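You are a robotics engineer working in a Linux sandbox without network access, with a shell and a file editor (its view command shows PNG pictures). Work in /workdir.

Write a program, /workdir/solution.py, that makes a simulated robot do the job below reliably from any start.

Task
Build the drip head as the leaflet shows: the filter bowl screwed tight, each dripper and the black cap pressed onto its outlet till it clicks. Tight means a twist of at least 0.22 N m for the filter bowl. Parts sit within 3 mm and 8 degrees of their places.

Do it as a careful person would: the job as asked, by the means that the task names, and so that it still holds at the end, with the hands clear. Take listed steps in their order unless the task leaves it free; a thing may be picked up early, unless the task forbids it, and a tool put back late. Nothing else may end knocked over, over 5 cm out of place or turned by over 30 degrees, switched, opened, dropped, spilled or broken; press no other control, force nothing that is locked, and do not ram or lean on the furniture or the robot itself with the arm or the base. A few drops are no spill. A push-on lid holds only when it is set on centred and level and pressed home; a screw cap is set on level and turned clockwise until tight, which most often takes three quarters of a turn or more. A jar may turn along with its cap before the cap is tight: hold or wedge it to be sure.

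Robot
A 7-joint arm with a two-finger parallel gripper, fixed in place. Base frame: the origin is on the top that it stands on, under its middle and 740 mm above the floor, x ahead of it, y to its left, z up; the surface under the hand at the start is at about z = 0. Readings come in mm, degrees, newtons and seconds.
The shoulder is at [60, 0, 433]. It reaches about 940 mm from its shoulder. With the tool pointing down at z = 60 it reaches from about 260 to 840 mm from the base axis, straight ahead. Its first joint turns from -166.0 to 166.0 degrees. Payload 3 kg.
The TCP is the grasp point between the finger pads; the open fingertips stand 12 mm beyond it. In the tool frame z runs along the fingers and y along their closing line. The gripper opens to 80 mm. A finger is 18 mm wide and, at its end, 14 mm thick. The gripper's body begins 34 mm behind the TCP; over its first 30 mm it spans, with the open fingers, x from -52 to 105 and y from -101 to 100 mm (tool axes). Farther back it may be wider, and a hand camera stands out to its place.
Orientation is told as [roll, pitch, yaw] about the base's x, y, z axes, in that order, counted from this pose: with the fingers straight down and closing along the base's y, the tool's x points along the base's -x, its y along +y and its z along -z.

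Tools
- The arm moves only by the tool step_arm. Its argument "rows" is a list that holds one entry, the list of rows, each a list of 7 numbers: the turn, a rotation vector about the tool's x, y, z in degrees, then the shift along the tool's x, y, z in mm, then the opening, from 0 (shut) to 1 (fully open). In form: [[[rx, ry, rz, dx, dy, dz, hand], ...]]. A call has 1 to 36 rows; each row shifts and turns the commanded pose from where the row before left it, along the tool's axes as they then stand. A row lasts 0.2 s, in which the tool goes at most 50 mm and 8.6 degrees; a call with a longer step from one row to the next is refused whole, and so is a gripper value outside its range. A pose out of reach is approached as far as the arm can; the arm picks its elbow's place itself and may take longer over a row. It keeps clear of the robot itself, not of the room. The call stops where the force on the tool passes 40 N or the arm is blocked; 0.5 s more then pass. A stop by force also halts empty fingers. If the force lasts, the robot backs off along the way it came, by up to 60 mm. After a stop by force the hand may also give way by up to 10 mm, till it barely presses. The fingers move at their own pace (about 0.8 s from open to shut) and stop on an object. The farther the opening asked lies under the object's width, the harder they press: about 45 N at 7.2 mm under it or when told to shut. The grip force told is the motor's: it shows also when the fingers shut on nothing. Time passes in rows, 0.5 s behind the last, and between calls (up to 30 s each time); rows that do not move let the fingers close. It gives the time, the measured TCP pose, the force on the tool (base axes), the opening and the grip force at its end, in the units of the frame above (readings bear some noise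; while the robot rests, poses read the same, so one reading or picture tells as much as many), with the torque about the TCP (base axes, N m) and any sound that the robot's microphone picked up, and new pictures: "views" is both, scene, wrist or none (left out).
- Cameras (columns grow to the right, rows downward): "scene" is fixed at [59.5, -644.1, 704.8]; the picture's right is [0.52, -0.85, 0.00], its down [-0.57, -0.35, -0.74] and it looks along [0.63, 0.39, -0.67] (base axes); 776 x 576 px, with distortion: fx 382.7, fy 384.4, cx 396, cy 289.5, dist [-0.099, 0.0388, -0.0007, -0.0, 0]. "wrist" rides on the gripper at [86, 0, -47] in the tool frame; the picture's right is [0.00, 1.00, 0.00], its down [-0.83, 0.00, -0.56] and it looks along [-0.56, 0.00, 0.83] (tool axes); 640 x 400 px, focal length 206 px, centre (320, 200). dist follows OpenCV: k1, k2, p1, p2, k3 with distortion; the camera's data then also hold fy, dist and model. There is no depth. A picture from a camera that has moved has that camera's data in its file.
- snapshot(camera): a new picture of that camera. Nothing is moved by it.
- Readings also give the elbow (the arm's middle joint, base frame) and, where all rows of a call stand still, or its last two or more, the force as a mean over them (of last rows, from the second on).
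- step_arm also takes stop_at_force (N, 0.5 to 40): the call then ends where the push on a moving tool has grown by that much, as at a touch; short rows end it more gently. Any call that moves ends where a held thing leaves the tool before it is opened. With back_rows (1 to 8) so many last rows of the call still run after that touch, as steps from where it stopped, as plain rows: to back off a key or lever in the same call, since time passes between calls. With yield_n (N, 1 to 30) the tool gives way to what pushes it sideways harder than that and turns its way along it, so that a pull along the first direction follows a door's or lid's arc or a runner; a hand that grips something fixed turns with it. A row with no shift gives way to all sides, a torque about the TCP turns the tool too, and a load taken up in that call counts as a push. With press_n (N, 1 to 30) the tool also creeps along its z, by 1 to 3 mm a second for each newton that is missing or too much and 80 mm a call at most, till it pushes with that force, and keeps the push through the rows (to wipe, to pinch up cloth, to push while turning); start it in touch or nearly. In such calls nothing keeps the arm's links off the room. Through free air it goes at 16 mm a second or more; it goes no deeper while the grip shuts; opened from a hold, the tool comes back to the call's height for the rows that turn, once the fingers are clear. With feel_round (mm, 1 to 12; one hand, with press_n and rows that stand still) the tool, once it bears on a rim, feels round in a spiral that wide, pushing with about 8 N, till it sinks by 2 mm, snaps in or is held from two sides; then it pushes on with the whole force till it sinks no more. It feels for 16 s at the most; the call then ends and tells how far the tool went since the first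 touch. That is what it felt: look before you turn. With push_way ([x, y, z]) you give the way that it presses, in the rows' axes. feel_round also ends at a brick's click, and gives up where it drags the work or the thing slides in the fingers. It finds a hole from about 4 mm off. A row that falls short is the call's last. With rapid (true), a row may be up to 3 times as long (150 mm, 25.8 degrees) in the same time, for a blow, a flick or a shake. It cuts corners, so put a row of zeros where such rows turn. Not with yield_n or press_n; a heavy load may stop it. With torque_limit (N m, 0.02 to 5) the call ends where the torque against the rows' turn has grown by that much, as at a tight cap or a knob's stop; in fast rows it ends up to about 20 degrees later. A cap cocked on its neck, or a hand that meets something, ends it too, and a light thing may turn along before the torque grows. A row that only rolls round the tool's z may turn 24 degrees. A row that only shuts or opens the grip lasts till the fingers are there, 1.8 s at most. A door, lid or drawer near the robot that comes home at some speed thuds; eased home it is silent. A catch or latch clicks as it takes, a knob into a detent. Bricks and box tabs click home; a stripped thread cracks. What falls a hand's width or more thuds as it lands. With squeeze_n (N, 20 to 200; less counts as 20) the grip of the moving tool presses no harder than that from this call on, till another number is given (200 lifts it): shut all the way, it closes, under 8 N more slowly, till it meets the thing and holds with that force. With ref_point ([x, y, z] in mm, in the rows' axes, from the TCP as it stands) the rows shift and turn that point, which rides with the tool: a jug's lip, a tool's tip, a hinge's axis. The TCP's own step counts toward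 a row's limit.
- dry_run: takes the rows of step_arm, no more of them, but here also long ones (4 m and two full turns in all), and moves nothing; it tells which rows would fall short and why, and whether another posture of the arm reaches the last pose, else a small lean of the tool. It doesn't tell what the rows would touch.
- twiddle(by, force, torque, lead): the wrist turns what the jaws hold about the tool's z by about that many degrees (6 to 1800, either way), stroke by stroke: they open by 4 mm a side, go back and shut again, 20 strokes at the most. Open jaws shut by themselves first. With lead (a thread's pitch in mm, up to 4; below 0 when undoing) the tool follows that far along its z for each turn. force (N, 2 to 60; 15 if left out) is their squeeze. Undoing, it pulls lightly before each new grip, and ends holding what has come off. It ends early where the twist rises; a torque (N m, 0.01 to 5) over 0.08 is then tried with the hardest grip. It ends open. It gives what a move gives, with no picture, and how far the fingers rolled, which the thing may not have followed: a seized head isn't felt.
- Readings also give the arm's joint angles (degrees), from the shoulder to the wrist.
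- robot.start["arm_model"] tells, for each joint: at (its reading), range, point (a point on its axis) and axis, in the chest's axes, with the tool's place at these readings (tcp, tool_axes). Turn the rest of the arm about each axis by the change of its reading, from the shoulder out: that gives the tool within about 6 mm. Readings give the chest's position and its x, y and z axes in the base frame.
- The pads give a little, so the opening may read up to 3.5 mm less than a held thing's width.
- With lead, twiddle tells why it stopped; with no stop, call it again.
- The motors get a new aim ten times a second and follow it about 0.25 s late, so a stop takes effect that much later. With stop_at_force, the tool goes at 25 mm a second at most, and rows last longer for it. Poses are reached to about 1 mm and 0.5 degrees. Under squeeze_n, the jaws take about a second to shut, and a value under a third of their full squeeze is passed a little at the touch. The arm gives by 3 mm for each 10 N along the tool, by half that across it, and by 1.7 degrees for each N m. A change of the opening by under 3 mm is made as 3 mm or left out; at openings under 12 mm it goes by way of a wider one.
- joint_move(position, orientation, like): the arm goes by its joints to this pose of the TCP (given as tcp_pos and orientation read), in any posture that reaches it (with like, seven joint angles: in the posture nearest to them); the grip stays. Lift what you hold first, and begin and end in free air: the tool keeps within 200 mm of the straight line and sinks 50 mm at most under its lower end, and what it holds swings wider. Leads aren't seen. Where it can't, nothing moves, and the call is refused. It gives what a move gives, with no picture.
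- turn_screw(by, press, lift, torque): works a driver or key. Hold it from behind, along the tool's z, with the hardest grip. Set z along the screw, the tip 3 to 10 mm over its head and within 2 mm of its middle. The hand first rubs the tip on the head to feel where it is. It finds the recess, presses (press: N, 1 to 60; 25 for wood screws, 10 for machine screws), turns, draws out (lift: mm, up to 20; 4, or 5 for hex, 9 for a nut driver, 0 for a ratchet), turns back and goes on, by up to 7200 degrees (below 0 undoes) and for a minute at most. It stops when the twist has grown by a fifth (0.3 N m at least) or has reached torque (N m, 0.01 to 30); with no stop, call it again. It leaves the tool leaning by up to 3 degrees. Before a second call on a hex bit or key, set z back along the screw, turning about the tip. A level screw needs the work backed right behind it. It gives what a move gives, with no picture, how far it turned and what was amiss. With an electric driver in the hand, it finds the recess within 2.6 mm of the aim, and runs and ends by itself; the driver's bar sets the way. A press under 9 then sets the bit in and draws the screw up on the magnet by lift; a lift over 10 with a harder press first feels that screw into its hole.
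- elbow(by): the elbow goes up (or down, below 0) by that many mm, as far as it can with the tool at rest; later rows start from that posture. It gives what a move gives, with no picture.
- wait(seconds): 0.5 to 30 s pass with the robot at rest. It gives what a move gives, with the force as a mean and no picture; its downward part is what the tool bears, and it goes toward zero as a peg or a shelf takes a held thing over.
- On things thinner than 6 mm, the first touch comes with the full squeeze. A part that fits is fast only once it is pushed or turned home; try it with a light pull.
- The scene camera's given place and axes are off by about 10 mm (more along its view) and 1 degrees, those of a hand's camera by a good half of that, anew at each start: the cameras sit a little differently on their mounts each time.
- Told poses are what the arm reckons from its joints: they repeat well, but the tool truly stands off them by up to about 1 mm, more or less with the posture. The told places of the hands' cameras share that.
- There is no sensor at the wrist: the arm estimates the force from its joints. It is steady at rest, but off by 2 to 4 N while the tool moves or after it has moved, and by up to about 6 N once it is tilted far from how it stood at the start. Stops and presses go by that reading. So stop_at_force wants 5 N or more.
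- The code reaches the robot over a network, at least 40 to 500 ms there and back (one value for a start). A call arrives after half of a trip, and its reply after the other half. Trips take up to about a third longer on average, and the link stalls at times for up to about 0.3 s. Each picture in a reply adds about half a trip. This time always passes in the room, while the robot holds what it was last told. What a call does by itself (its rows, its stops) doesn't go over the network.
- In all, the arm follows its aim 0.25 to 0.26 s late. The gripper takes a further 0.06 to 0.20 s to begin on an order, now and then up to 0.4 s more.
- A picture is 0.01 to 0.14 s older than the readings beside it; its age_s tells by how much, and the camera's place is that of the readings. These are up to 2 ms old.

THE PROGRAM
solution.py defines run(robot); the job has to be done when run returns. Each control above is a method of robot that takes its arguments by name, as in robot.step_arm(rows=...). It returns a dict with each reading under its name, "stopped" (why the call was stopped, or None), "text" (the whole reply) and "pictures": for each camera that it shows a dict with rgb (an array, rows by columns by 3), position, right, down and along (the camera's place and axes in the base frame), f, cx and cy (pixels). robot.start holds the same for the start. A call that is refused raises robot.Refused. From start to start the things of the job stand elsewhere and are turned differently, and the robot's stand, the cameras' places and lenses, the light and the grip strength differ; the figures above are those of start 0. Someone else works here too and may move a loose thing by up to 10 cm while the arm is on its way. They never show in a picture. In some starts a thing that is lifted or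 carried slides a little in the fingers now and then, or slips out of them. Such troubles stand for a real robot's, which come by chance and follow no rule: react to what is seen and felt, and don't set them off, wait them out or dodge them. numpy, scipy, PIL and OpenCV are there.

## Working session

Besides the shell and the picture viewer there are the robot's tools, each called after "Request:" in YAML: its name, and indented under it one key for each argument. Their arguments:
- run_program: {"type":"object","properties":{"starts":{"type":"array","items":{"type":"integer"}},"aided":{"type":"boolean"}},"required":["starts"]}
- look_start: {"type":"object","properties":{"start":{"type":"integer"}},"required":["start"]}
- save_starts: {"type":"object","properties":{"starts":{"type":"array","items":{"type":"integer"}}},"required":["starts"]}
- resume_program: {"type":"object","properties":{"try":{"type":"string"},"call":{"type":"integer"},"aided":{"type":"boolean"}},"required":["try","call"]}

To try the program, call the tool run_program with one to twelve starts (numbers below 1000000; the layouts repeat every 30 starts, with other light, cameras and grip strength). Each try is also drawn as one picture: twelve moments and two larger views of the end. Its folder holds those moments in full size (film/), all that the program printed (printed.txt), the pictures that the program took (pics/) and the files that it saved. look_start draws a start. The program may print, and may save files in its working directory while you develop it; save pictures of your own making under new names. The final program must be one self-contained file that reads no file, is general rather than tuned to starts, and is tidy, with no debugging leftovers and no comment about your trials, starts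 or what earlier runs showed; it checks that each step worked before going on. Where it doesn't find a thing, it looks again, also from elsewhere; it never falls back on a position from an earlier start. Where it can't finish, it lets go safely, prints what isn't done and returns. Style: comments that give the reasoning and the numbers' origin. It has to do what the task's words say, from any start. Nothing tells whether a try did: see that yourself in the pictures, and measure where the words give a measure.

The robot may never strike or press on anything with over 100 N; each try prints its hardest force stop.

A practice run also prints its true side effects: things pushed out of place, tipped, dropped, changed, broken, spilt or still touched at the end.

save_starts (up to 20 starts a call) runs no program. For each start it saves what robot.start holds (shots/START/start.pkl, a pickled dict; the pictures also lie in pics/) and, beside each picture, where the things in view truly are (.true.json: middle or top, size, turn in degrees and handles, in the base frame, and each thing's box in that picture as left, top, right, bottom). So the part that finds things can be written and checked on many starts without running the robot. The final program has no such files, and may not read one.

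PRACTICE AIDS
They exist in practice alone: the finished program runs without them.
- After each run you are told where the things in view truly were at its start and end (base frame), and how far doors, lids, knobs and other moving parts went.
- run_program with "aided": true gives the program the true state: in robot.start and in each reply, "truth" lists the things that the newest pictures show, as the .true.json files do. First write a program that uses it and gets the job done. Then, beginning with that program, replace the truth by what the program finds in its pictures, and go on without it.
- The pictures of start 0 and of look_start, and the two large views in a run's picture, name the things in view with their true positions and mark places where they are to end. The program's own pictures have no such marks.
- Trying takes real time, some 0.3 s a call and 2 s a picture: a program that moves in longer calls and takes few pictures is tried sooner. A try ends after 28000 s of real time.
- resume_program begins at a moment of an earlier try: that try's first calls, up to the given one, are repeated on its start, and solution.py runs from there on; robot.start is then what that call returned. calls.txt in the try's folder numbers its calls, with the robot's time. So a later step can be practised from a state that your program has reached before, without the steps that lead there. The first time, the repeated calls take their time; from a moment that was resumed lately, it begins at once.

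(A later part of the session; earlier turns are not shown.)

```bash
cd /workdir && cat src/b_vision.py
```

```text
# ------------------------------------------------------------------------------------------------ vision

def ramp(value, middle, width):
    return np.clip((value - middle) / width + 0.5, 0, 1)


class Lens:
    """What is learnt about the hand camera: the error of its mount and its colour cast."""

    def __init__(self):
        self.mount = np.zeros(6)    # turn (degrees) and shift, in the camera's axes
        self.gains = np.ones(3)


class View:
    """One picture of the hand camera, with the colour maps made from it."""

    def __init__(self, picture, gap, lens):
        told = np.column_stack([picture["right"], picture["down"], picture["along"]])
        self.told_axes = Rotation.from_matrix(told).as_matrix()
        self.told_place = np.array(picture["position"], float)
        self.tool_axes = self.told_axes @ CAMERA_AXES.T
        self.tcp = self.told_place - self.tool_axes @ CAMERA_PLACE
        self.focal = picture["f"]
        self.centre = np.array([picture["cx"], picture["cy"]]) - 0.5
        self.raw, self.gap, self.lens = picture["rgb"], gap, lens
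        self.size = self.raw.shape[:2]
        self.develop()

    def develop(self):
        """Applies what is known about the lens by now."""
        self.set_mount(self.lens.mount)
        self.rgb = cv2.GaussianBlur(self.raw.astype(np.float32), (0, 0), 0.7) * np.float32(self.lens.gains)
        self.hue, _, self.value = cv2.split(cv2.cvtColor(self.rgb, cv2.COLOR_RGB2HSV))
        self.chroma = self.value - self.rgb.min(axis=2)
        self.saturation = self.chroma / (self.value + 6)    # the 6 keeps grain in the dark from counting
        self.light = self.rgb.mean(axis=2)
        self.warmth = self.rgb[..., 0] - self.rgb[..., 2]
        self.maps = {}

    def set_mount(self, mount):
        self.axes = self.told_axes @ Rotation.from_rotvec(mount[:3], degrees=True).as_matrix()
        self.place = self.told_place + self.told_axes @ mount[3:]

    def project(self, points):
        local = (points - self.place) @ self.axes
        return local[..., :2] / np.maximum(local[..., 2:], 1.0) * self.focal + self.centre

    def at_height(self, pixel, z):
        """Where a pixel's ray meets the level z; None if it looks over the horizon."""
        ray = self.axes @ np.append((np.asarray(pixel) - self.centre) / self.focal, 1.0)
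        return self.place + ray * (z - self.place[2]) / ray[2] if ray[2] < -0.1 else None

    def sample(self, image, pixels, outside=0.0):
        return ndimage.map_coordinates(image, [pixels[..., 1], pixels[..., 0]], order=1, cval=outside)

    def paint(self, solids, grow=0):
        """Mask of convex solids, each given by its corners."""
        mask = np.zeros(self.size, np.uint8)
        for corners in solids:
            ahead = (corners - self.place) @ self.axes[:, 2] > 5
            if ahead.sum() > 2:
                hull = cv2.convexHull(np.int32(np.round(self.project(corners[ahead]) * 8)))
                cv2.fillConvexPoly(mask, hull, 1, shift=3)
        return cv2.dilate(mask, np.ones((2 * grow + 1,) * 2, np.uint8)) > 0

    def fingers(self, grow=4):
        """Mask of the fingers, and of the palm along the picture's lower edge."""
        mask = self.paint([block @ self.tool_axes.T + self.tcp for block in finger_blocks(self.gap)], grow)
        mask[-20:] = True
        return mask

    def likeness(self, kind):
        """How much each pixel looks like `kind`, 0 to 1."""
        if kind not in self.maps:
            if kind in COLOURS:
                hue, width, least = COLOURS[kind]
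                like = ramp(-abs(wrap(self.hue - hue)), -width, 6) * ramp(self.saturation, least, 0.16)
            elif kind == "wood":
                like = (ramp(-abs(self.hue - 36), -16, 6) * ramp(self.saturation, 0.15, 0.08)
                        * ramp(-self.saturation, -0.58, 0.08))
            elif kind == "paper":
                like = ramp(-self.saturation, -0.13, 0.08) * ramp(self.light, 75, 60)
            else:
                # The sides of cap and screen mirror the wood's colour, but are darker or paler than it.
                wood = self.likeness("wood") + 1e-3
                shade, tint = (image * cv2.blur(wood, (131, 131)) / (cv2.blur(wood * image, (131, 131)) + 1e-6)
                               for image in (self.light, self.warmth / (self.value + 15)))
                if kind == "black":
                    like = np.maximum(ramp(-tint, -0.5, 0.2) * ramp(-shade, -0.95, 0.2), ramp(-shade, -0.45, 0.14))
                else:
                    like = np.maximum(ramp(-tint, -0.7, 0.2), ramp(-shade, -0.62, 0.16))
                like *= ramp(-tint, -1.1, 0.2) * ramp(self.warmth / (self.value + 15), -0.24, 0.08)
            self.maps[kind] = like.astype(np.float32)
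        return self.maps[kind]


def edge_line(start, end, count, outward):
    """An edge is rows of [point, tangent, a direction that leads out of the thing]."""
    start, end = np.array(start, float), np.array(end, float)
    points = np.linspace(start, end, count + 2)[1:-1]
    return np.hstack([points, np.tile([*unit(end - start), *outward], (count, 1))])


def edge_ring(centre, axis, radius, count):
    ring = circle(axis, count)
    return np.hstack([centre + ring * radius, np.cross(axis, ring), ring])


def cylinder_outline(foot, axis, cylinder, eye, count):
    """The edges of a cylinder that make its silhouette as seen from `eye`."""
    radius, low, high = cylinder
    edges = []
    for height, face in ((low, -axis), (high, axis)):
        rim = edge_ring(foot + axis * height, axis, radius, count)
        sight = eye - rim[:, :3]
        rim = rim[((sight * rim[:, 6:]).sum(axis=1) > 0) != (sight @ face > 0)]
        rim[:, 6:] += face
        edges.append(rim)
    across = eye - foot - axis * ((eye - foot) @ axis)
    cosine = radius / max(np.linalg.norm(across), 1e-6)
    if cosine < 1:
        for side in (-1, 1):
            normal = unit(across) * cosine + side * np.cross(axis, unit(across)) * np.sqrt(1 - cosine ** 2)
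            line = foot + normal * radius
            edges.append(edge_line(line + axis * low, line + axis * high, count // 3, normal))
    return np.vstack(edges)


def find_edges(view, image, edges, reach, least, hidden):
    """Seeks each edge point across its edge, up to `reach` pixels, where `image` falls going outward.
    Returns which were found, their normals in the picture and the pixels where they were found."""
    pixels = view.project(edges[:, :3])
    tangent = view.project(edges[:, :3] + 0.1 * edges[:, 3:6]) - pixels
    outward = view.project(edges[:, :3] + 0.1 * edges[:, 6:]) - pixels
    normal = unit(tangent[:, ::-1] * [1, -1])
    normal *= np.sign((normal * outward).sum(axis=1))[:, None]
    steps = np.arange(-reach - 1, reach + 1.01, 0.25)
    profile = view.sample(image, pixels[:, None] + normal[:, None] * steps[:, None], np.nan)
    fall, steps = np.nan_to_num(profile[:, :-8] - profile[:, 8:]), steps[4:-4]
    best = np.argmax(fall * np.exp(-0.5 * (steps / reach) ** 2), axis=1)
    peak = fall[np.arange(len(best)), best]
    weight = np.maximum(fall - 0.6 * peak[:, None], 0) * (abs(steps - steps[best][:, None]) < 2.1)
    targets = pixels + normal * ((weight * steps).sum(axis=1) / (weight.sum(axis=1) + 1e-9))[:, None]
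    found = (peak > least) & (best > 0) & (best < len(steps) - 1)
    found &= (view.sample(hidden.astype(np.float32), pixels, 1.0) < 0.5)
    return found, normal, targets


def settle(values, misfit, prior, spread, scale):
    """One robust Gauss-Newton round: `misfit(values)` gives pixels, of which `scale` still count as good."""
    errors = misfit(values)
    slopes = np.column_stack([(misfit(values + 1e-3 * e) - errors) / 1e-3 for e in np.eye(len(values))])
    stiffness = np.diag(1.0 / np.square(spread))
    step = np.zeros(len(values))
    for _ in range(8):
        weight = 1 / (1 + ((errors + slopes @ step) / scale) ** 2)
        step = -np.linalg.solve(slopes.T @ (slopes * weight[:, None]) + stiffness,
                                slopes.T @ (weight * errors) + stiffness @ (values - prior))
    return values + step, errors + slopes @ step


def moved_edges(edges, frame):
    return np.hstack([frame.to_base(edges[:, :3]), edges[:, 3:6] @ frame.axes.T, edges[:, 6:] @ frame.axes.T])


def manifold_edges(view, frame, rough):
    """The manifold's edges that the camera can see, in its own frame, each with the map that shows it."""
    eye = frame.to_local(view.place)
    (x0, y0, _), (x1, y1, top) = PLATE
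    plate = []
    for start, end, outward in (((x0, y0), (x1, y0), (0, -1, 0)), ((x0, y1), (x1, y1), (0, 1, 0)),
                                ((x0, y0), (x0, y1), (-1, 0, 0)), ((x1, y0), (x1, y1), (1, 0, 0))):
        z = 0 if (eye - [*start, 0]) @ outward > 0 else top     # the near side shows its foot
        plate.append(edge_line((*start, z), (*end, z), 24 if outward[1] else 10, outward))
    brass = [cylinder_outline(np.array([x, 0, 0]), UP, (BARB_R, DECK, BARB_TOP), eye, 10) for x in OUTLETS]
    groups = [(np.vstack(plate), -view.warmth), (np.vstack(brass), view.warmth)]
    if not rough:
        bright = [edge_ring(UP * PEG_TOP, UP, PEG_R, 20)]
        for x, angle in itertools.product(OUTLETS, range(0, 360, 90)):
            out, along = heading(angle) * LABEL_HALF, heading(angle + 90) * LABEL_HALF
            middle = np.array([x, LABEL_Y, LABEL_Z]) + out
            bright.append(edge_line(middle - along, middle + along, 3, unit(out)))
        groups += [(np.vstack(bright), view.light), (edge_ring(UP * NECK_TOP, UP, NECK_BORE, 28), -view.light)]
    for edges, image in groups:
        x, y, z = np.moveaxis(edges[:, None, :3] + unit(eye - edges[:, :3])[:, None]
                              * np.arange(3.0, 70.0, 3.0)[:, None], -1, 0)
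        covered = (abs(y) < BAR[1][1]) & (x > INLET[0][0]) & (x < BAR[1][0]) & (z < DECK - 1)
        covered |= (np.hypot(x, y) < SHOULDER_R) & (z < DECK) | (np.hypot(x, y) < NECK_R) & (z < NECK_TOP - 3)
        yield edges[~covered.any(axis=1)], image


def fit_manifold(views, frame, reaches, calibrate, hidden=None):
    """Fits the manifold's place to the views and, with `calibrate`, the camera's mount along with it.
    Returns the frame and the number of edge points that agree with it to a pixel."""
    lens = views[0].lens
    values = np.array([*frame.origin[:2], frame.yaw, frame.origin[2], *lens.mount])
    if calibrate:   # the spreads are the stated errors of the mount and of the arm's reckoning
        prior, spread = np.array([*values[:3], *np.zeros(7)]), [50, 50, 10, 0.3, 0.6, 0.6, 0.6, 8, 8, 8]
    else:
        prior, spread = values.copy(), [20, 20, 2, 0.3, *[1e-4] * 6]
    for reach in reaches:
        matches = []
        for view in views:
            view.set_mount(values[4:])
            mask = view.fingers() if hidden is None else view.fingers() | hidden
            for edges, image in manifold_edges(view, Frame(*values[:4]), rough=reach > 5):
                found, normal, target = find_edges(view, image, moved_edges(edges, Frame(*values[:4])),
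                                                   reach, 7, mask)
                matches.append((view, edges[found, :3], normal[found], target[found]))

        def misfit(trial):
            for each in views:
                each.set_mount(trial[4:])
            place = Frame(*trial[:4])
            return np.concatenate([((seen.project(place.to_base(points)) - pixels) * normals).sum(axis=1)
                                   for seen, points, normals, pixels in matches])

        values, errors = settle(values, misfit, prior, spread, 0.25 * reach)
    if calibrate:
        lens.mount = values[4:]
    for view in views:
        view.set_mount(lens.mount)
    return Frame(*values[:4]), int((abs(errors) < 1).sum())


def find_manifold(view):
    """Seeks a grey strip of the plate's size with wood on both sides. Things at its ends blur
    its length, so the edges are fitted from several shifts and both ways round. Returns as fit_manifold."""
    cell, cells = 4.0, 280
    steps = (np.arange(cells) - cells / 2) * cell
    across, along = np.meshgrid(steps, steps)
    best_score, best = 0.0, None
    wood = view.likeness("wood")
    grey = ramp(-view.warmth / (view.value + 6), -0.08, 0.1) * (view.saturation < 0.35) * ~view.fingers(15)
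    maps = [view.sample(image, view.project(np.dstack([along + view.place[0], across + view.place[1],
                                                       0 * along + 12]))) for image in (grey, wood)]
    for angle in np.arange(0.0, 180.0, 2.0):
        turn = cv2.getRotationMatrix2D((cells / 2, cells / 2), -angle, 1.0)
        strip, bench = (cv2.warpAffine(np.float32(image), turn, (cells, cells)) for image in maps)
        strip, flank, end = cv2.blur(strip, (15, 89)), cv2.blur(bench, (3, 89)), cv2.blur(bench, (15, 3))
        score = (strip ** 2 * np.roll(flank, 12, axis=1) * np.roll(flank, -12, axis=1)
                 * (1 + np.roll(end, 49, axis=0) + np.roll(end, -49, axis=0)) / 3)
        row, column = np.unravel_index(np.argmax(score), score.shape)
        if score[row, column] > best_score:
            best_score = score[row, column]
            middle = view.place * [1, 1, 0] + heading(angle) * steps[row] + heading(angle + 90) * steps[column]
            best = middle, angle
    if best_score < 0.2:
        return None, 0
    middle, angle = best
    frames = [Frame(*(middle - heading(yaw) * ((PLATE[0][0] + PLATE[1][0]) / 2 + shift))[:2], yaw)
              for yaw in (angle, angle + 180) for shift in range(-45, 46, 15)]
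    return max((fit_manifold([view], frame, (6, 4, 3, 2), False) for frame in frames), key=lambda fit: fit[1])


def sheet_edges():
    """The foot and the two sides of a sheet, in its leaflet's frame."""
    level = Frame(0, 0, 0)
    left, right, top_left, top_right = sheet_points(level, [-SHEET_HALF, SHEET_HALF] * 2,
                                                    [0, 0, SHEET_LENGTH, SHEET_LENGTH])
    return np.vstack([edge_line(left, right, 24, unit(left - top_left)),
                      edge_line(left, top_left, 12, (-1, 0, 0)), edge_line(right, top_right, 12, (1, 0, 0))])


def find_leaflets(views, manifold):
    """The leaflets that stand in the row behind the manifold; its own, the nearest, comes first."""
    edges = sheet_edges()
    inner, outer = edges[:, :3] - 5 * edges[:, 6:], edges[:, :3] + 7 * edges[:, 6:]
    places = grid(np.arange(-150, 850, 10), np.arange(30, 220, 7), (0,))
    votes = []
    for turn in np.arange(-27.0, 28.0, 3.0):
        axes = Frame(0, 0, manifold.yaw + turn).axes
        origins = manifold.to_base(places)[:, None]
        steps = []
        for view in views:
            paper = np.where(view.fingers(), np.nan, view.likeness("paper") * view.light)
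            paper = np.pad(paper, 1, constant_values=np.nan)
            sides = [np.int32(view.project(origins + points @ axes.T) + 1.5) for points in (inner, outer)]
            within, beyond = (paper[np.clip(p[..., 1], 0, paper.shape[0] - 1), np.clip(p[..., 0], 0, paper.shape[1] - 1)]
                              for p in sides)
            steps.append(np.clip(np.nan_to_num(within - beyond) / 60, -0.3, 1))
        score = np.max(steps, axis=0).mean(axis=1) * 0.5 + np.mean(steps, axis=(0, 2)) * 0.5
        votes += [(score[i], origins[i, 0], manifold.yaw + turn) for i in np.flatnonzero(score > 0.3)]
    leaflets = []
    for _, origin, yaw in sorted(votes, key=lambda vote: -vote[0]):
        if all(np.linalg.norm(origin - other.origin) > 1.8 * SHEET_HALF for other in leaflets):
            leaflets.append(fit_leaflet(views, Frame(*origin[:2], yaw), (5, 4, 3, 2))[0])
    centre = manifold.to_base([OUTLETS[1], 0, 0])
    return sorted(leaflets, key=lambda leaflet: np.linalg.norm(leaflet.origin - centre))


def fit_leaflet(views, leaflet, reaches):
    """Returns the leaflet's refined frame and the number of edge points that agree with it."""
    edges = sheet_edges()
    values = prior = np.array([*leaflet.origin[:2], leaflet.yaw])
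    for reach in reaches:
        matches = [(view, *find_edges(view, view.likeness("paper") * view.light, moved_edges(edges, Frame(*values)),
                                      reach, 15, view.fingers())) for view in views]

        def misfit(trial):
            points = Frame(*trial).to_base(edges[:, :3])
            return np.concatenate([((view.project(points) - target) * normal).sum(axis=1)[found]
                                   for view, found, normal, target in matches])

        values, errors = settle(values, misfit, prior, [30, 30, 5], 0.3 * reach)
    return Frame(*values), int((abs(errors) < 1.5).sum())


def paper_gains(view, leaflet):
    """Colour gains that make the blank paper of the first panel and the last two neutral."""
    spots = np.vstack([grid(range(-190, -110, 10), range(155, 185, 10)), grid(range(20, 190, 10), range(20, 50, 10))])
    pixels = view.project(sheet_points(leaflet, *spots.T))
    pixels = pixels[view.sample(view.fingers().astype(np.float32), pixels, 1.0) < 0.5]
    paper = np.median([view.sample(np.float32(view.raw[..., c]), pixels) for c in range(3)], axis=1)
    return np.clip(paper.mean() / paper, 0.8, 1.25)


def read_leaflet(view, leaflet):
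    """The kinds for the outlets 1 to 6, or None. Panels 5 and 6, the left half of the lower row, each show
    three parts over their outlets, from left to right; a part is drawn about 12 mm wide there."""
    across, up = np.meshgrid(np.arange(-200.0, 0.0, 0.5), np.arange(56.0, 100.0, 0.5))
    pixels = view.project(sheet_points(leaflet, across, up))
    if view.sample(view.fingers().astype(np.float32), pixels, 1.0).max() > 0.5:
        return None
    red, green, blue = (view.sample(view.rgb[..., c], pixels) for c in range(3))
    darkest = np.minimum(np.minimum(red, green), blue)
    ink = darkest < 0.5 * np.percentile(darkest, 80, axis=0)
    ink = ndimage.binary_opening(ndimage.binary_closing(ink, iterations=2), np.ones((11, 11)))
    labels, count = ndimage.label(ink)
    order = []
    for label in sorted(range(1, count + 1), key=lambda i: across[labels == i].mean()):
        colour = np.float32([np.median(channel[labels == label]) for channel in (red, green, blue)])
        hue, saturation, _ = cv2.cvtColor(colour[None, None], cv2.COLOR_RGB2HSV)[0, 0]
        tinted = min(("red", "yellow", "green", "blue"), key=lambda kind: abs(wrap(hue - COLOURS[kind][0])))
        order.append(tinted if saturation > 0.3 else "black")
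    return order if len(order) == len(OUTLETS) else None
```

```bash
cd /workdir && cat src/c_parts.py; for f in dbg full ed lg state load sim t16 pics build; do echo "### $f"; cat dev/$f.py; done; ls; ls runs* 2>/dev/null | tail -20
```

```text
def resting(kind, place, axis, floor=0.0):
    """The part with its middle over `place` and its lowest point on `floor`."""
    part = Part(kind, np.zeros(3), np.asarray(axis, float))
    lowest = min(h * axis[2] - radius * np.hypot(*axis[:2]) for radius, *ends in part.shape for h in ends)
    part.foot = np.array([*(place[:2] - part.middle[:2]), floor - lowest])
    return part


def lying_axis(kind, angle):
    """The bowl lies on its collar and on its closed end, which is 3 degrees lower."""
    return unit(heading(angle) - UP * (0.052 if kind == "bowl" else 0.0))


def stances(kind, place, step):
    """The ways in which a part can rest at a place."""
    if kind == "gasket":
        return [resting(kind, place, UP, REST_TOP), resting(kind, place, UP)]
    turns = np.arange(0.0, 180.0 if len(SHAPES[kind]) == 1 else 360.0, step)
    axes = [UP, -UP] if kind == "bowl" else [UP]
    return [resting(kind, place, axis) for axis in axes + [lying_axis(kind, angle) for angle in turns]]


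def silhouette(view, part, border):
    """The part's mask in a patch of the picture, a rim round it, and the patch's top left pixel."""
    outlines = [view.project(points) for points in part.rims()]
    corner = np.floor(np.vstack(outlines).min(axis=0)).astype(int) - border
    size = np.minimum(np.ceil(np.vstack(outlines).max(axis=0)).astype(int) + border - corner, 500)
    fine = np.zeros(size[::-1] * 3, np.uint8)

    def fill(outline, value):
        cv2.fillConvexPoly(fine, cv2.convexHull(np.int32((outline - corner) * 3 + 1.5)), value)

    for outline in outlines:
        fill(outline, 255)
    if part.kind == "gasket":
        fill(view.project(part.middle + circle(part.axis, 24) * (GASKET_BORE - 0.5)), 0)
    mask = cv2.resize(fine, tuple(size), interpolation=cv2.INTER_AREA).astype(np.float32) / 255
    disc = cv2.getStructuringElement(cv2.MORPH_ELLIPSE, (2 * border - 1,) * 2)
    return mask, cv2.dilate(mask, disc) - mask, corner


def patch(image, corner, size, outside=0.0):
    return cv2.warpAffine(image, np.float32([[1, 0, -corner[0]], [0, 1, -corner[1]]]), tuple(size[::-1]),
                          flags=cv2.INTER_NEAREST, borderValue=outside)


def pixels_per_mm(view, point):
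    return view.focal / max((point - view.place) @ view.axes[:, 2], 30.0)


def agreement(view, part, like, known):
    """Overlap over union of the silhouette and the likeness where that is `known`, and the share known."""
    mask, rim, corner = silhouette(view, part, int(3 + 5 * pixels_per_mm(view, part.middle)))
    like, known = patch(like, corner, mask.shape), patch(known, corner, mask.shape)
    overlap = (np.minimum(mask, like) * known).sum()
    union = (np.maximum(mask, like * (mask + rim)) * known).sum()
    return overlap / (union + 1e-6), (mask * known).sum() / (mask.sum() + 1e-6)


def slide(view, part, evidence, radius):
    """Slides the part over the bench, up to `radius`, to where its silhouette gathers most evidence."""
    scale = pixels_per_mm(view, part.middle)
    mask, _, corner = silhouette(view, part, 2)
    reach = int(radius * scale) + 2
    gain = cv2.matchTemplate(patch(evidence, corner - reach, np.add(mask.shape, 2 * reach)), mask, cv2.TM_CCORR)
    near_best = gain >= gain.max() - 0.02 * abs(gain.max())
    row, column = np.unravel_index(np.argmax(gain), gain.shape)
    labels = ndimage.label(near_best)[0]
    shift = np.array(ndimage.center_of_mass(labels == labels[row, column]))[::-1] - reach
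    place = view.at_height(view.project(part.middle) + shift, part.middle[2])
    return part if place is None else Part(part.kind, part.foot + place - part.middle, part.axis)


def contrast(view, part):
    """A map that is linear in the colours, high on the part and zero on wood in any shade."""
    if part.kind == "black":
        return -view.light - view.warmth
    if part.kind == "screen":
        return -view.warmth
    mask, _, corner = silhouette(view, part, 2)
    weight = mask * patch(view.likeness(part.kind), corner, mask.shape)
    colour = (patch(view.rgb, corner, mask.shape) * weight[..., None]).sum(axis=(0, 1))
    wood = unit(np.array(WOOD))
    return view.rgb @ np.float32(unit(colour - wood * (colour @ wood)))


def part_edges(view, part):
    """The part's edges as the camera sees them, each with the map that shows it."""
    image = contrast(view, part)
    outlines = [cylinder_outline(part.foot, part.axis, cylinder, view.place, 36 if cylinder[0] > 5 else 12)
                for cylinder in part.shape]
    hulls = [cv2.convexHull(np.float32(view.project(points))) for points in part.rims()]
    for index, edges in enumerate(outlines):
        outer = [all(cv2.pointPolygonTest(hull, tuple(pixel), True) < -1 for hull in hulls[:index] + hulls[index + 1:])
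                 for pixel in view.project(edges[:, :3])]
        yield edges[outer], image
    if part.kind == "gasket":       # of its bore the near side shows the upper rim, the far side the lower
        rims = [edge_ring(part.foot + part.axis * h, part.axis, GASKET_BORE, 36) * np.repeat([1, 1, -1], 3)
                for h in (0.0, part.grip_length)]
        facing = ((view.place - rims[0][:, :3]) * rims[0][:, 6:]).sum(axis=1) > 0
        yield np.where(facing[:, None], *rims), image
    if part.kind == "screen" and part.upright:
        yield edge_ring(part.foot + part.axis * part.grip_length, part.axis, SCREEN_BORE, 36), -view.light


def refine(view, part, moved, spread, hidden, reaches=(3, 2, 1.5)):
    """Fits the part's edges; `moved(part, values)` displaces it, by about `spread` at most.
    Returns the part and the share of its edge points that agree."""
    values = np.zeros(len(spread))
    for reach in reaches:
        now = moved(part, values)
        matches = [(edges, *find_edges(view, image, edges, reach, 6, hidden)) for edges, image in part_edges(view, now)]
        points, found, normals, pixels = (np.concatenate(column) for column in zip(*matches))

        def misfit(trial):
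            then = moved(part, trial)
            turn = Rotation.from_rotvec(np.cross(now.axis, then.axis))
            placed = turn.apply(points[:, :3] - now.foot) + then.foot
            return ((view.project(placed) - pixels) * normals).sum(axis=1)[found]

        values, errors = settle(values, misfit, 0 * values, spread, 0.4 * reach)
    return moved(part, values), (abs(errors) < 1.2).sum() / len(found)


def shifted_on_bench(part, values):
    axis = Rotation.from_rotvec(UP * values[2], degrees=True).apply(part.axis)
    return Part(part.kind, part.middle + [*values[:2], 0] - axis * part.grip_length / 2, axis)


def fit_part(view, kind, place, backdrop, hidden):
    """The best stance of a part near `place`, or None. Pixels of the `backdrop`, the known things that may
    be before or behind the part, count only if they have the part's own colour."""
    like = view.likeness(kind)
    known = np.float32(~hidden & (~backdrop | (like > 0.5) & (kind in COLOURS)))
    evidence = (2 * like - 1) * known
    trials = [slide(view, part, evidence, 8 + part.grip_length / 3) for part in stances(kind, place, 15.0)]
    trials.sort(key=lambda part: -agreement(view, part, like, known)[0])
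    best = None
    for part in trials[:3]:
        part, _ = refine(view, slide(view, part, evidence, 3), shifted_on_bench, [3, 3, 10], known < 0.5)
        part.match, share = agreement(view, part, like, known)
        part.clarity = trust_in(view, part)
        if kind not in COLOURS and not part.upright:      # cap and screen lie only after a mishap
            part.match -= 0.1
        if share > 0.55 and (best is None or part.match > best.match):
            best = part
    return best


def seeds(view, kind, hidden):
    """Places on the bench where a patch of the kind's colour and of about its size is seen."""
    sample = stances(kind, np.zeros(3), 360.0)[0]
    _, _, stats, centres = cv2.connectedComponentsWithStats(np.uint8((view.likeness(kind) > 0.5) & ~hidden))
    area = 700.0 if kind == "gasket" else 2 * sample.shape[0][0] * sample.grip_length
    for (*_, pixels), centre in zip(stats[1:], centres[1:]):
        place = view.at_height(centre, sample.middle[2]) if pixels > 15 else None
        if place is not None and 0.2 < pixels / pixels_per_mm(view, place) ** 2 / area < 5:
            yield place


def in_sight(view, part, hidden):
    return view.sample(np.float32(hidden), view.project(np.vstack(part.rims(8))), 1.0).mean() < 0.3


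def trust_in(view, part):
    """How well a view can tell a part's stance, 0 to 1: best from close by and from steeply above."""
    sight = view.place - part.middle
    distance = np.linalg.norm(sight)
    return float(min(sight[2] / distance / 0.8, 1) * min(220 / distance, 1))


def trust(part):
    return part.match * part.clarity
### dbg
import pickle, time, traceback
NAMES={'filter screen':'screen','rubber gasket':'gasket','filter bowl':'bowl','blanking cap':'black','blue dripper':'blue','red dripper':'red','green dripper':'green','yellow dripper':'yellow'}
class Spy:
    """logs every call"""
    def __init__(s, robot):
        s.r=robot; s.start=robot.start; s.Refused=robot.Refused; s.n=0; s.marks={}; s.log=[]; s.f=open('log.txt','w'); s.last=robot.start; s.t0=time.process_time()
    def say(s,*a):
        print(*a,file=s.f,flush=True)
    def __getattr__(s,name):
        def call(**kw):
            s.n+=1
            o=getattr(s.r,name)(**kw)
            if name=='snapshot':
                s.log.append(dict(n=s.n,pic=o['pictures'][kw['camera']],cam=kw['camera'],truth=o.get('truth'),gap=s.last['finger_gap'],p=np.array(s.last['tcp_pos']),q=s.last['joint angles']))
                s.say(f'#{s.n} snap {len(s.log)-1}')
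            elif name!='dry_run':
                s.last=o; k={a:b for a,b in kw.items() if a!='rows'}
                extra=[l for l in o['text'].split('\n') if not l.startswith(('clock','tcp_pos','orientation','ft_','finger_gap','grasp_f','joint','elbow','chest','truth'))]
                s.say(f'#{s.n} {name}',len(kw['rows'][0]) if 'rows' in kw else '',k or '',f"t{o['clock']}",o['tcp_pos'],o['orientation'],'F',o['ft_force'],'T',o['ft_torque'],'gap',o['finger_gap'],o['grasp_force'],'q',[round(x) for x in o['joint angles']],' | '.join(extra)[:400])
            return o
        return call
    def mark(s,job,name):
        s.marks[name]=(s.n,state(job)); s.say('MARK',name,'call',s.n)
    def save(s,**k):
        k['marks']=s.marks
        pickle.dump(dict(log=s.log,**k),open('log.pkl','wb'))
def fmt(p):
    return f"{p.kind}({p.middle[0]:.1f},{p.middle[1]:.1f},{p.middle[2]:.1f}|{'up' if p.upright else 'down' if p.axis[2]<-.5 else round(bearing(p.axis))} m{p.match:.2f} c{p.clarity:.2f})"
def state(job):
    b=job.bench; fr=lambda f:(*f.origin[:2],f.yaw,f.origin[2]); pt=lambda p:(p.kind,p.foot,p.axis,p.match,p.clarity)
    return dict(mount=job.lens.mount,gains=job.lens.gains,manifold=fr(b.manifold),leaflets=[fr(l) for l in b.leaflets],loose=[pt(p) for p in b.loose],fitted=[pt(p) for p in b.fitted],outline=b.outline,cells=b.cells.astype('f4'),tally=np.int8(b.tally),order=job.order,pose=job.arm.pose,
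        held=None if job.held is None else pt(job.held),rails=[(r.middle,r.axes,r.half) for r in b.rails],opening=job.arm.opening,reply={k:v for k,v in job.arm.reply.items() if k not in('pictures','truth','arm_model')})
def restore(spy):
    import base64,zlib
    n,st=pickle.loads(zlib.decompress(base64.b64decode(STATE))); spy.n=n
    if 'tcp_pos' not in spy.start: spy.start=spy.last=st['reply']
    job=Job(spy)
    job.lens.mount=st['mount']; job.lens.gains=st['gains']
    b=job.bench=Bench(Frame(*st['manifold']),[Frame(*l) for l in st['leaflets']]); b.loose=[Part(*p) for p in st['loose']]; b.fitted=[Part(*p) for p in st['fitted']]
    b.outline=st['outline']; b.tally=np.int16(st.get('tally',np.zeros((2,len(b.LEVELS),*b.cells.shape[:2])))); b.cells=st['cells'].astype(float) if 'tally' in st else b.cells; b.carve([]); b.rails=[Solid(*r) for r in st['rails']]
    job.order=st['order']; job.held=st['held'] and Part(*st['held']); job.arm.opening=st['opening']
    return job
def ps(p): return '['+' '.join(f'{x:.1f}' for x in p)+']'

def bring(job,spy,kind,seat):
    shifts=0
    for i in range(5):
        part=job.locate(kind); mv=plan_move(job.bench,job.arm.pose,part,seat,shifts)
        spy.say('PLAN',fmt(part),ps(mv.grasp),mv.gap,ps(mv.put),round(mv.cost),mv.mounts)
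        job.pick(part,mv)
        if mv.mounts: return mv
        shifts+=mv.put[4]==mv.grasp[4]
        job.put(mv.put)
def tell(job,spy,word):
    o=spy.snapshot(camera='wrist'); print([(t['centre'],t['tilt'],t['yaw']) for t in o['truth'] if word in t['name']],ps(job.arm.pose),job.arm.force,job.arm.reply['ft_torque'])
### full
def run(robot):
    spy=Spy(robot); job=Job(spy)
    try:
        job.build(); print('DONE')
    except Trouble as t: print('FAIL',t)
    except Exception: print(traceback.format_exc()[-500:])
    print('calls',spy.n,'clock',spy.last['clock'],'cpu',round(time.process_time()-spy.t0))
    spy.save()
### ed
def sub(f,a,b,n=1):
    f='/workdir/src/'+[x for x in __import__('os').listdir('/workdir/src') if x[0]==f][0]
    s=open(f).read(); assert a in s,(f,a); open(f,'w').write(s.replace(a,b) if n==0 else s.replace(a,b,n))
def between(f,a,b,new):
    f='/workdir/src/'+[x for x in __import__('os').listdir('/workdir/src') if x[0]==f][0]
    s=open(f).read(); i=s.index(a); j=s.index(b,i+1) if b else len(s); open(f,'w').write(s[:i]+new+s[j:])
### lg
"""python3 dev/lg.py RUN [from [to]] [-n] : compact log; -n notes only"""
import sys,re
a=[x for x in sys.argv[1:] if x[0]!='-']; lo=int(a[1]) if len(a)>1 else 0; hi=int(a[2]) if len(a)>2 else 10**6; n=0
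for l in open(f'/workdir/runs/{a[0]}/log.txt'):
    l=l.rstrip(); m=re.match(r'#(\d+)',l)
    if m: n=int(m.group(1))
    if not lo<=n<=hi: continue
    if '-n' in sys.argv:
        if m and 'stopped' not in l and 'heard' not in l or 'as was asked' in l or l.startswith(('hold','align','MARK hover','hover')) and '-v' not in sys.argv: continue
        if not m: l=f'({n}) '+l
    l=re.sub(r'mean force: \[.*?\]( \| )?','',l); l=re.sub(r", 'push_way': \[.*?\]",'',l); l=l.replace('step_arm ','').replace(', ',' ').replace("'",'')
    l=re.sub(r'; the commanded pose.*?(\||$)',' ',l).replace('the force on the tool changed by as much as was asked','touch')
    if '-q' not in sys.argv: l=re.sub(r' q \[.*?\]','',l)
    if '-t' not in sys.argv: l=re.sub(r' T \[.*?\]','',l); l=re.sub(r' t\d+\.\d','',l)
    print(l[:420])
### state
"""python3 dev/state.py RUN MARK -> dev/st.py (embedded state for resume)"""
import sys,pickle,base64,zlib
D=pickle.load(open(f'/workdir/runs/{sys.argv[1]}/log.pkl','rb'))
m=D['marks'][sys.argv[2]]
open('/workdir/dev/st.py','w').write('STATE=%r\n'%base64.b64encode(zlib.compress(pickle.dumps(m))))
print('call',m[0])
### load
exec(open('/workdir/dev/common.py').read())
exec(open('/workdir/dev/dbg.py').read().split('class Spy')[0]); exec('def fmt'+open('/workdir/dev/dbg.py').read().split('def fmt')[1])
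def bench_of(st):
    b=Bench(Frame(*st['manifold']),[Frame(*l) for l in st['leaflets']]); b.loose=[Part(*p) for p in st['loose']]; b.fitted=[Part(*p) for p in st['fitted']]
    b.outline=st['outline']; b.tally=np.int16(st.get('tally',np.zeros((2,len(b.LEVELS),*b.cells.shape[:2])))); b.cells=st['cells'].astype(float) if 'tally' in st else b.cells; b.carve([]); b.rails=[Solid(*r) for r in st['rails']]
    lens=Lens(); lens.mount=st['mount']; lens.gains=st['gains']
    return b,lens
def load(run,mark=None):
    D=pickle.load(open(f'/workdir/runs/{run}/log.pkl','rb')); st=D['marks'][mark][1] if mark else list(D['marks'].values())[-1][1]
    return (D,st,*bench_of(st))
def plot(b,poses=(),gap=40,s=1.3):
    m=b.manifold; im=np.full((int(640*s),int(1000*s),3),255,np.uint8)
    def px(P): L=m.to_local(np.atleast_2d(P)); return np.int32(np.c_[(L[:,0]+300)*s,(330-L[:,1])*s])
    cv2.polylines(im,[px(np.c_[b.outline[:,0],np.zeros(len(b.outline))])],True,(0,150,200))
    for S,c in ((b.fixtures(),(90,90,90)),(b.sheets(),(200,200,200)),(b.clutter,(255,0,255)),(b.rails,(0,150,200))):
        for x in S: cv2.polylines(im,[cv2.convexHull(px(x.corners()))],True,c)
    for x in b.clutter: cv2.putText(im,f'{2*x.half[2]:.0f}',tuple(px(x.middle)[0]),0,.35,(255,0,255))
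    C=dict(red=(0,0,255),blue=(255,0,0),green=(0,180,0),yellow=(0,220,220),black=(0,0,0),bowl=(150,150,0),gasket=(0,100,255),screen=(120,120,120))
    for p in b.loose:
        for r in p.rims(): cv2.fillConvexPoly(im,cv2.convexHull(px(r)),C[p.kind])
    cv2.line(im,tuple(px(m.origin)[0]),tuple(px(SHOULDER)[0]),(0,200,0))
    for q in poses:
        for sp in np.vstack([finger_spheres(gap),HAND[:33]]): cv2.circle(im,tuple(px(tool_axes(q)@sp[:3]+q[:3])[0]),int(sp[3]*s)+1,(255,150,0))
    return im
### sim
"""offline planner check with perfect outcomes"""
exec(open('/workdir/dev/common.py').read())
import json
def layout(s):
    T={}
    for f in glob.glob(f'/workdir/shots/{s}/pics/*.true.json'):
        for t in json.load(open(f))['things']: T[(t['name'],*t['centre'])]=t
    T=list(T.values()); g=[t for t in T if t['name']=='rubber gasket'][0]
    m=Frame(*Frame(*g['centre'][:2],g['yaw']).to_base([146,189,0])[:2],g['yaw'])
    ls=[Frame(*Frame(*t['centre'][:2],t['yaw']).to_base([0,-96.5,0])[:2],t['yaw']) for t in T if t['name']=='leaflet']
    ls=[l for l in ls if m.to_local(l.origin)[0]<400] or [Frame(*m.to_base([60,95,0])[:2],m.yaw-8)]
    b=Bench(m,ls+[Frame(*m.to_base([635,111,0])[:2],m.yaw)])
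    b.loose=[true_part(t) for t in T if t['name'] in NAMES]
    b.outline=cv2.convexHull(np.float32(m.to_base(grid((-235,720),(-278,160),(0,)))[:,:2]))
    b.clutter=[Solid.box(m,*x) for x in (((405,-130,0),(425,-110,44)),((465,-130,0),(545,-108,20)),((425,-235,0),(600,-160,32)),((470,-50,0),(650,50,60)))]
    b.rails=[Solid.box(Frame(*g['centre'][:2],m.yaw),*r) for r in RAILS]
    return b
def pose_s(p): return '['+' '.join(f'{x:.0f}' for x in p)+']'
def simulate(s,verbose=False,b=None):
    b=b or layout(s); m=b.manifold; pose=np.array([*m.to_base([100,-60,200]),m.yaw+90,10]); out=[]; t0=time.time()
    steps=[('gasket',0,36),('screen',0,36),('bowl',0,40)]+[(k,x,36) for k,x in zip(('blue','red','black','yellow','red','green'),OUTLETS)]
    for k,x,z in steps:
        seat=m.to_base([x,0,z]); part=[p for p in b.loose if p.kind==k][0]; shifts=0; txt=k+':'
        for n in range(6):
            try:
                pose=find_lookout(b,pose,part.middle,80,170)
                mv=plan_move(b,pose,part,seat,shifts)
                h=in_tool(part,mv.grasp)
                r0=find_route(b,pose,raised(mv.grasp,50),mv.gap)
                b.loose.remove(part)
                r=find_route(b,raised(mv.grasp,20),raised(mv.put,25),width(k),None,part_spheres(h))
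            except Trouble as e:
                txt+=f' FAIL({e})'
                if part in b.loose: b.loose.remove(part)
                break
            new=in_base(h,mv.put); pose=raised(mv.put,50)
            kindm='M' if mv.mounts else 'S' if mv.put[4]==mv.grasp[4] else 'T'
            txt+=f' {kindm}{mv.cost:.0f}/{mv.grasp[4]:.0f}'+(f'>{mv.put[4]:.0f}' if kindm=='T' else '')+f'^{r[0][2]:.0f}'
            if verbose: print(k,kindm,round(mv.cost),pose_s(mv.grasp),mv.gap,b.room(mv.grasp,mv.gap).round(),pose_s(mv.put),b.room(mv.put,width(k)+8).round(),[pose_s(w) for w in r])
            if mv.mounts: b.fitted.append(Part(k,seat,UP)); break
            shifts+=kindm=='S'
            part=resting(k,new.middle,UP if new.axis[2]>.7 else lying_axis(k,bearing(new.axis))); b.loose.append(part)
        out.append(txt)
    print(s,' | '.join(out),f'{time.time()-t0:.0f}s',flush=True)
if __name__=='__main__':
    a=[int(x) for x in sys.argv[1:]]
    for s in a: simulate(s,len(a)==1)
### t16
__name__='x'
exec(open('/workdir/dev/sim.py').read()); exec(open('/workdir/dev/load.py').read().split('\n',1)[1])
ims=[]
for a in sys.argv[1:]:
    s,txt=a.split(':'); b=layout(int(s)); im=plot(b,s=.9)[190:560,30:700].copy()
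    c=b.manifold.to_local(SHOULDER)
    for r in (750,800): cv2.circle(im,(int((c[0]+300)*.9-30),int((330-c[1])*.9-190)),int(r*.9),(200,200,100))
    cv2.putText(im,a,(5,20),0,.6,(0,0,0),2); ims.append(cv2.resize(im,None,fx=.8,fy=.8,interpolation=cv2.INTER_AREA))
sheet(ims,3)
### pics
"""python3 dev/pics.py RUN i j k ... [z] : montage of logged pictures"""
import sys,pickle,cv2,numpy as np
D=pickle.load(open(f'/workdir/runs/{sys.argv[1]}/log.pkl','rb')); a=sys.argv[2:]; z='z' in a
ims=[]
for i in [int(x) for x in a if x!='z']:
    im=np.ascontiguousarray(D['log'][i]['pic']['rgb'][...,::-1])
    if z: im=cv2.resize(im[165:355,190:450],(520,380),interpolation=cv2.INTER_CUBIC)
    cv2.putText(im,str(i),(5,20),0,.7,(255,0,255),2); ims.append(im)
c=min(len(ims),4 if z and len(ims)>6 else 3 if z else 2)
while len(ims)%c: ims.append(0*ims[0])
cv2.imwrite('/workdir/dev/a.png',np.vstack([np.hstack(ims[i:i+c]) for i in range(0,len(ims),c)]))
### build
"""python3 dev/build.py [extra.py ...]  -> solution.py (src/*.py plus optional throw-away tail)"""
import sys,glob
src=''.join(open(f).read() for f in sorted(glob.glob('/workdir/src/*.py')))
open('/workdir/solution.py','w').write(src+''.join('\n\n'+open(f).read() for f in sys.argv[1:]))
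dev
pics
runs
shots
solution.py
src
start0
023_start2
024_start2
025_start2
026_start2
027_start2
028_start2
029_start2
030_start2
030_start3
030_start4
030_start6
030_start7
030_start8
031_start6
032_start2
032_start3
032_start4
032_start6
032_start7
032_start8
```

View /workdir/start0/pics/000_scene.png

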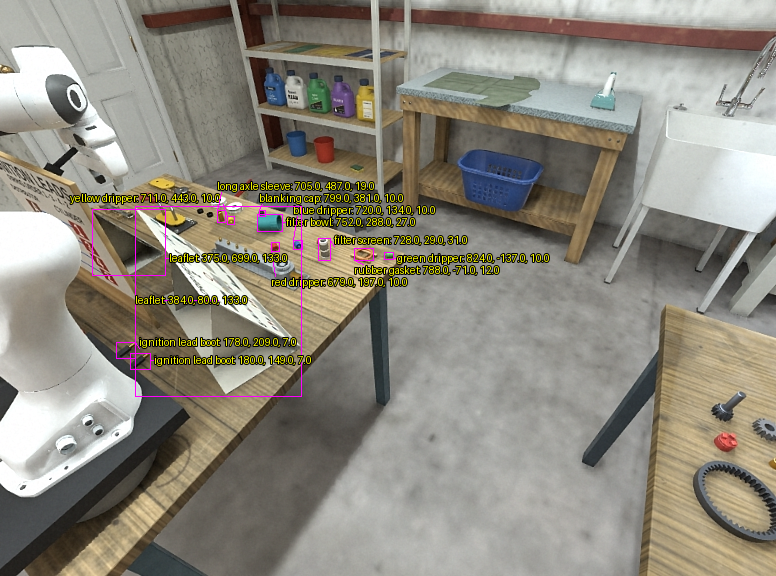

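```bash
cd /workdir && grep -l twiddle dev/*.py runs/*/log.txt; grep -h "commanded pose" runs/032_start3/log.txt | sed 's/.*q \[[^]]*\]//' | sort | uniq -c | sort -rn | head -5 | cut -c1-330; python3 dev/lg.py 032_start3 -n | head -60 | cut -c1-200
```

```text
    108  stops so far: 2, the hardest at 54 N | stopped in row 2: the torque grew by the amount asked; the commanded pose is now the measured one
     70  stops so far: 3, the hardest at 54 N | stopped in row 2: the torque grew by the amount asked; the commanded pose is now the measured one
     47  stops so far: 1, the hardest at 54 N | stopped in row 2: the torque grew by the amount asked; the commanded pose is now the measured one
     31  stops so far: 1, the hardest at 54 N | stopped in row 3: the torque grew by the amount asked; the commanded pose is now the measured one
     22  stops so far: 2, the hardest at 54 N | stopped in row 3: the torque grew by the amount asked; the commanded pose is now the measured one
(30) bowl(567.4,-201.6,27.2|-175 m0.91 c0.29) gasket(755.2,-190.7,2.0|up m0.60 c0.29) blue(675.6,-90.4,10.0|up m0.81 c0.93) red(629.6,61.3,10.0|up m0.87 c1.00) red(589.6,-96.0,10.0|65 m0.79 c0.94) yel
(30) MARK step0 call 30
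(32) PLAN gasket(746.9,-172.6,12.0|up m0.87 c1.00) [745.0 -198.0 24.3 -4.1 0.0] 14.0 [564.1 -42.6 66.8 -1.9 0.0] 19 True
(56) gasket height 4.1
#66 12 {press_n: 10.0} [568.2 -16.3 53.4] [0.0 0.1 90.1] F [0.2 -1.4 0.8] gap 49.0 0.0 stops so far: 1 the hardest at 54 N | stopped in row 11: the force on the tool passed its limit at 54 N (the read
(67) gasket height 4.9
(68) MARK step1 call 68
(70) PLAN screen(680.1,96.7,31.0|up m0.84 c1.00) [680.1 96.7 46.0 83.9 0.0] 40.0 [564.9 -17.1 82.0 88.1 0.0] 5 True
(89) screen foot 35.8
(91) MARK step2 call 91
(93) PLAN bowl(568.4,-175.7,27.2|-4 m0.94 c1.00) [587.9 -177.0 26.2 -4.1 45.0] 64.0 [716.2 2.8 54.5 95.2 -48.0] 23 False
(111) PLAN bowl(716.6,2.1,35.0|up m0.91 c1.00) [716.6 2.1 54.0 105.2 0.0] 64.0 [564.9 -17.1 94.0 103.1 0.0] 5 True
(128) bowl foot 51.0
(131) turned 120 -0.01 103.6
(136) turned 240 0.04 95.2
(141) turned 360 -0.09 95.5
(146) turned 481 0.08 96.1
(151) turned 601 -0.05 96.6
(156) turned 721 -0.09 97.4
(161) turned 841 -0.03 96.3
(166) turned 961 -0.08 95.9
(171) turned 1081 0.06 96.0
#175 14 {press_n: 4.0 torque_limit: 0.35} [564.7 -15.2 98.1] [0.0 1.1 100.9] F [-3.2 1.8 -0.8] gap 50.9 20.5 stops so far: 1 the hardest at 54 N | stopped in row 2: the torque grew by the amount asked
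(176) turned 1083 -0.09 98.1
#177 14 {press_n: 4.0 torque_limit: 0.35} [565.3 -17.0 98.5] [0.0 0.8 85.5] F [1.6 -0.8 -0.8] gap 50.9 20.8 stops so far: 1 the hardest at 54 N | stopped in row 3: the torque grew by the amount asked 
(178) turned 1098 -0.15 98.6
#179 13 {press_n: 4.0 torque_limit: 0.35} [565.5 -15.4 98.0] [0.0 0.9 84.7] F [-0.2 -0.7 -0.8] gap 49.9 18.5 stops so far: 1 the hardest at 54 N | stopped in row 3: the torque grew by the amount asked
(180) turned 1105 -0.04 98.0
#181 12 {press_n: 4.0 torque_limit: 0.35} [565.5 -16.5 97.8] [-0.1 0.8 76.3] F [0.0 -2.8 0.8] gap 50.2 19.3 stops so far: 1 the hardest at 54 N | stopped in row 3: the torque grew by the amount asked 
(182) turned 1114 -0.02 97.5
#183 11 {press_n: 4.0 torque_limit: 0.35} [565.3 -15.8 97.2] [-0.1 0.7 76.5] F [-1.9 -2.2 -0.2] gap 50.6 20.5 stops so far: 1 the hardest at 54 N | stopped in row 2: the torque grew by the amount aske
(184) turned 1114 -0.06 97.1
#185 11 {press_n: 4.0 torque_limit: 0.35} [565.3 -16.0 96.7] [0.0 0.7 75.0] F [-1.5 -1.3 -0.9] gap 50.9 21.1 stops so far: 1 the hardest at 54 N | stopped in row 2: the torque grew by the amount asked
(186) turned 1116 -0.05 96.7
#187 11 {press_n: 4.0 torque_limit: 0.35} [565.1 -17.0 96.3] [0.0 0.6 64.1] F [-1.8 -4.7 0.7] gap 50.6 19.8 stops so far: 1 the hardest at 54 N | stopped in row 3: the torque grew by the amount asked 
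(188) turned 1127 -0.16 96.3
#189 10 {press_n: 4.0 torque_limit: 0.35} [565.1 -16.9 96.0] [-0.1 0.6 54.9] F [0.2 -2.1 0.2] gap 49.9 18.3 stops so far: 1 the hardest at 54 N | stopped in row 3: the torque grew by the amount asked 
(190) turned 1136 -0.18 95.9
#191 9 {press_n: 4.0 torque_limit: 0.35} [565.0 -17.2 95.9] [0.0 0.6 53.9] F [-2.7 -1.4 -1.2] gap 50.2 18.8 stops so far: 1 the hardest at 54 N | stopped in row 2: the torque grew by the amount asked 
(192) turned 1138 0.12 95.8
#193 9 {press_n: 4.0 torque_limit: 0.35} [565.1 -17.0 95.4] [0.0 0.4 49.2] F [0.1 -2.2 1.3] gap 50.9 21.1 stops so far: 1 the hardest at 54 N | stopped in row 2: the torque grew by the amount asked 
(194) turned 1143 -0.13 95.2
#195 9 {press_n: 4.0 torque_limit: 0.35} [564.8 -17.4 95.2] [-0.1 0.3 45.6] F [-2.0 -0.6 -0.2] gap 50.9 20.7 stops so far: 1 the hardest at 54 N | stopped in row 2: the torque grew by the amount asked
(196) turned 1147 -0.15 95.2
#197 8 {press_n: 4.0 torque_limit: 0.35} [564.9 -17.2 94.8] [-0.1 0.3 39.0] F [0.2 -2.1 0.2] gap 49.9 18.4 stops so far: 1 the hardest at 54 N | stopped in row 3: the torque grew by the amount asked 
(198) turned 1153 -0.09 94.8
#199 8 {press_n: 4.0 torque_limit: 0.35} [564.7 -17.3 94.7] [-0.1 0.2 30.7] F [-0.4 -2.6 -0.1] gap 50.2 18.5 stops so far: 1 the hardest at 54 N | stopped in row 3: the torque grew by the amount asked
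(200) turned 1161 0.11 94.6
#201 7 {press_n: 4.0 torque_limit: 0.35} [565.2 -16.8 94.3] [-0.1 0.0 29.9] F [0.6 -0.7 -0.4] gap 50.9 21.0 stops so far: 1 the hardest at 54 N | stopped in row 2: the torque grew by the amount asked 
(202) turned 1163 -0.13 94.3
#203 7 {press_n: 4.0 torque_limit: 0.35} [564.3 -17.2 93.7] [-0.1 -0.2 22.2] F [-2.2 -2.5 0.5] gap 50.6 19.9 stops so far: 1 the hardest at 54 N | stopped in row 3: the torque grew by the amount asked
(204) turned 1171 -0.06 93.7
#205 6 {press_n: 4.0 torque_limit: 0.35} [564.6 -16.9 93.1] [0.0 -0.2 9.1] F [-3.2 -2.0 0.6] gap 50.2 19.4 stops so far: 1 the hardest at 54 N | stopped in row 3: the torque grew by the amount asked 
(206) turned 1184 0.07 93.0
(208) turned 1213 -0.17 91.4
#212 14 {press_n: 4.0 torque_limit: 0.35} [565.3 -18.6 99.5] [-0.1 0.3 97.6] F [0.4 -2.3 0.7] gap 50.2 18.0 stops so far: 1 the hardest at 54 N | stopped in row 2: the torque grew by the amount asked 
(213) turned 1218 -0.07 99.5
#214 13 {press_n: 4.0 torque_limit: 0.35} [565.2 -18.9 99.0] [0.0 0.3 95.9] F [0.8 -2.3 0.2] gap 50.9 19.2 stops so far: 1 the hardest at 54 N | stopped in row 2: the torque grew by the amount asked 
(215) turned 1220 -0.11 99.0
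#216 13 {press_n: 4.0 torque_limit: 0.35} [565.1 -19.5 98.7] [-0.1 0.2 87.0] F [0.3 -1.6 -1.1] gap 50.2 17.3 stops so far: 1 the hardest at 54 N | stopped in row 3: the torque grew by the amount askedTraceback (most recent call last):
  File "/workdir/dev/lg.py", line 15, in <module>
    print(l[:420])
    ~~~~~^^^^^^^^^
BrokenPipeError: [Errno 32] Broken pipe
```

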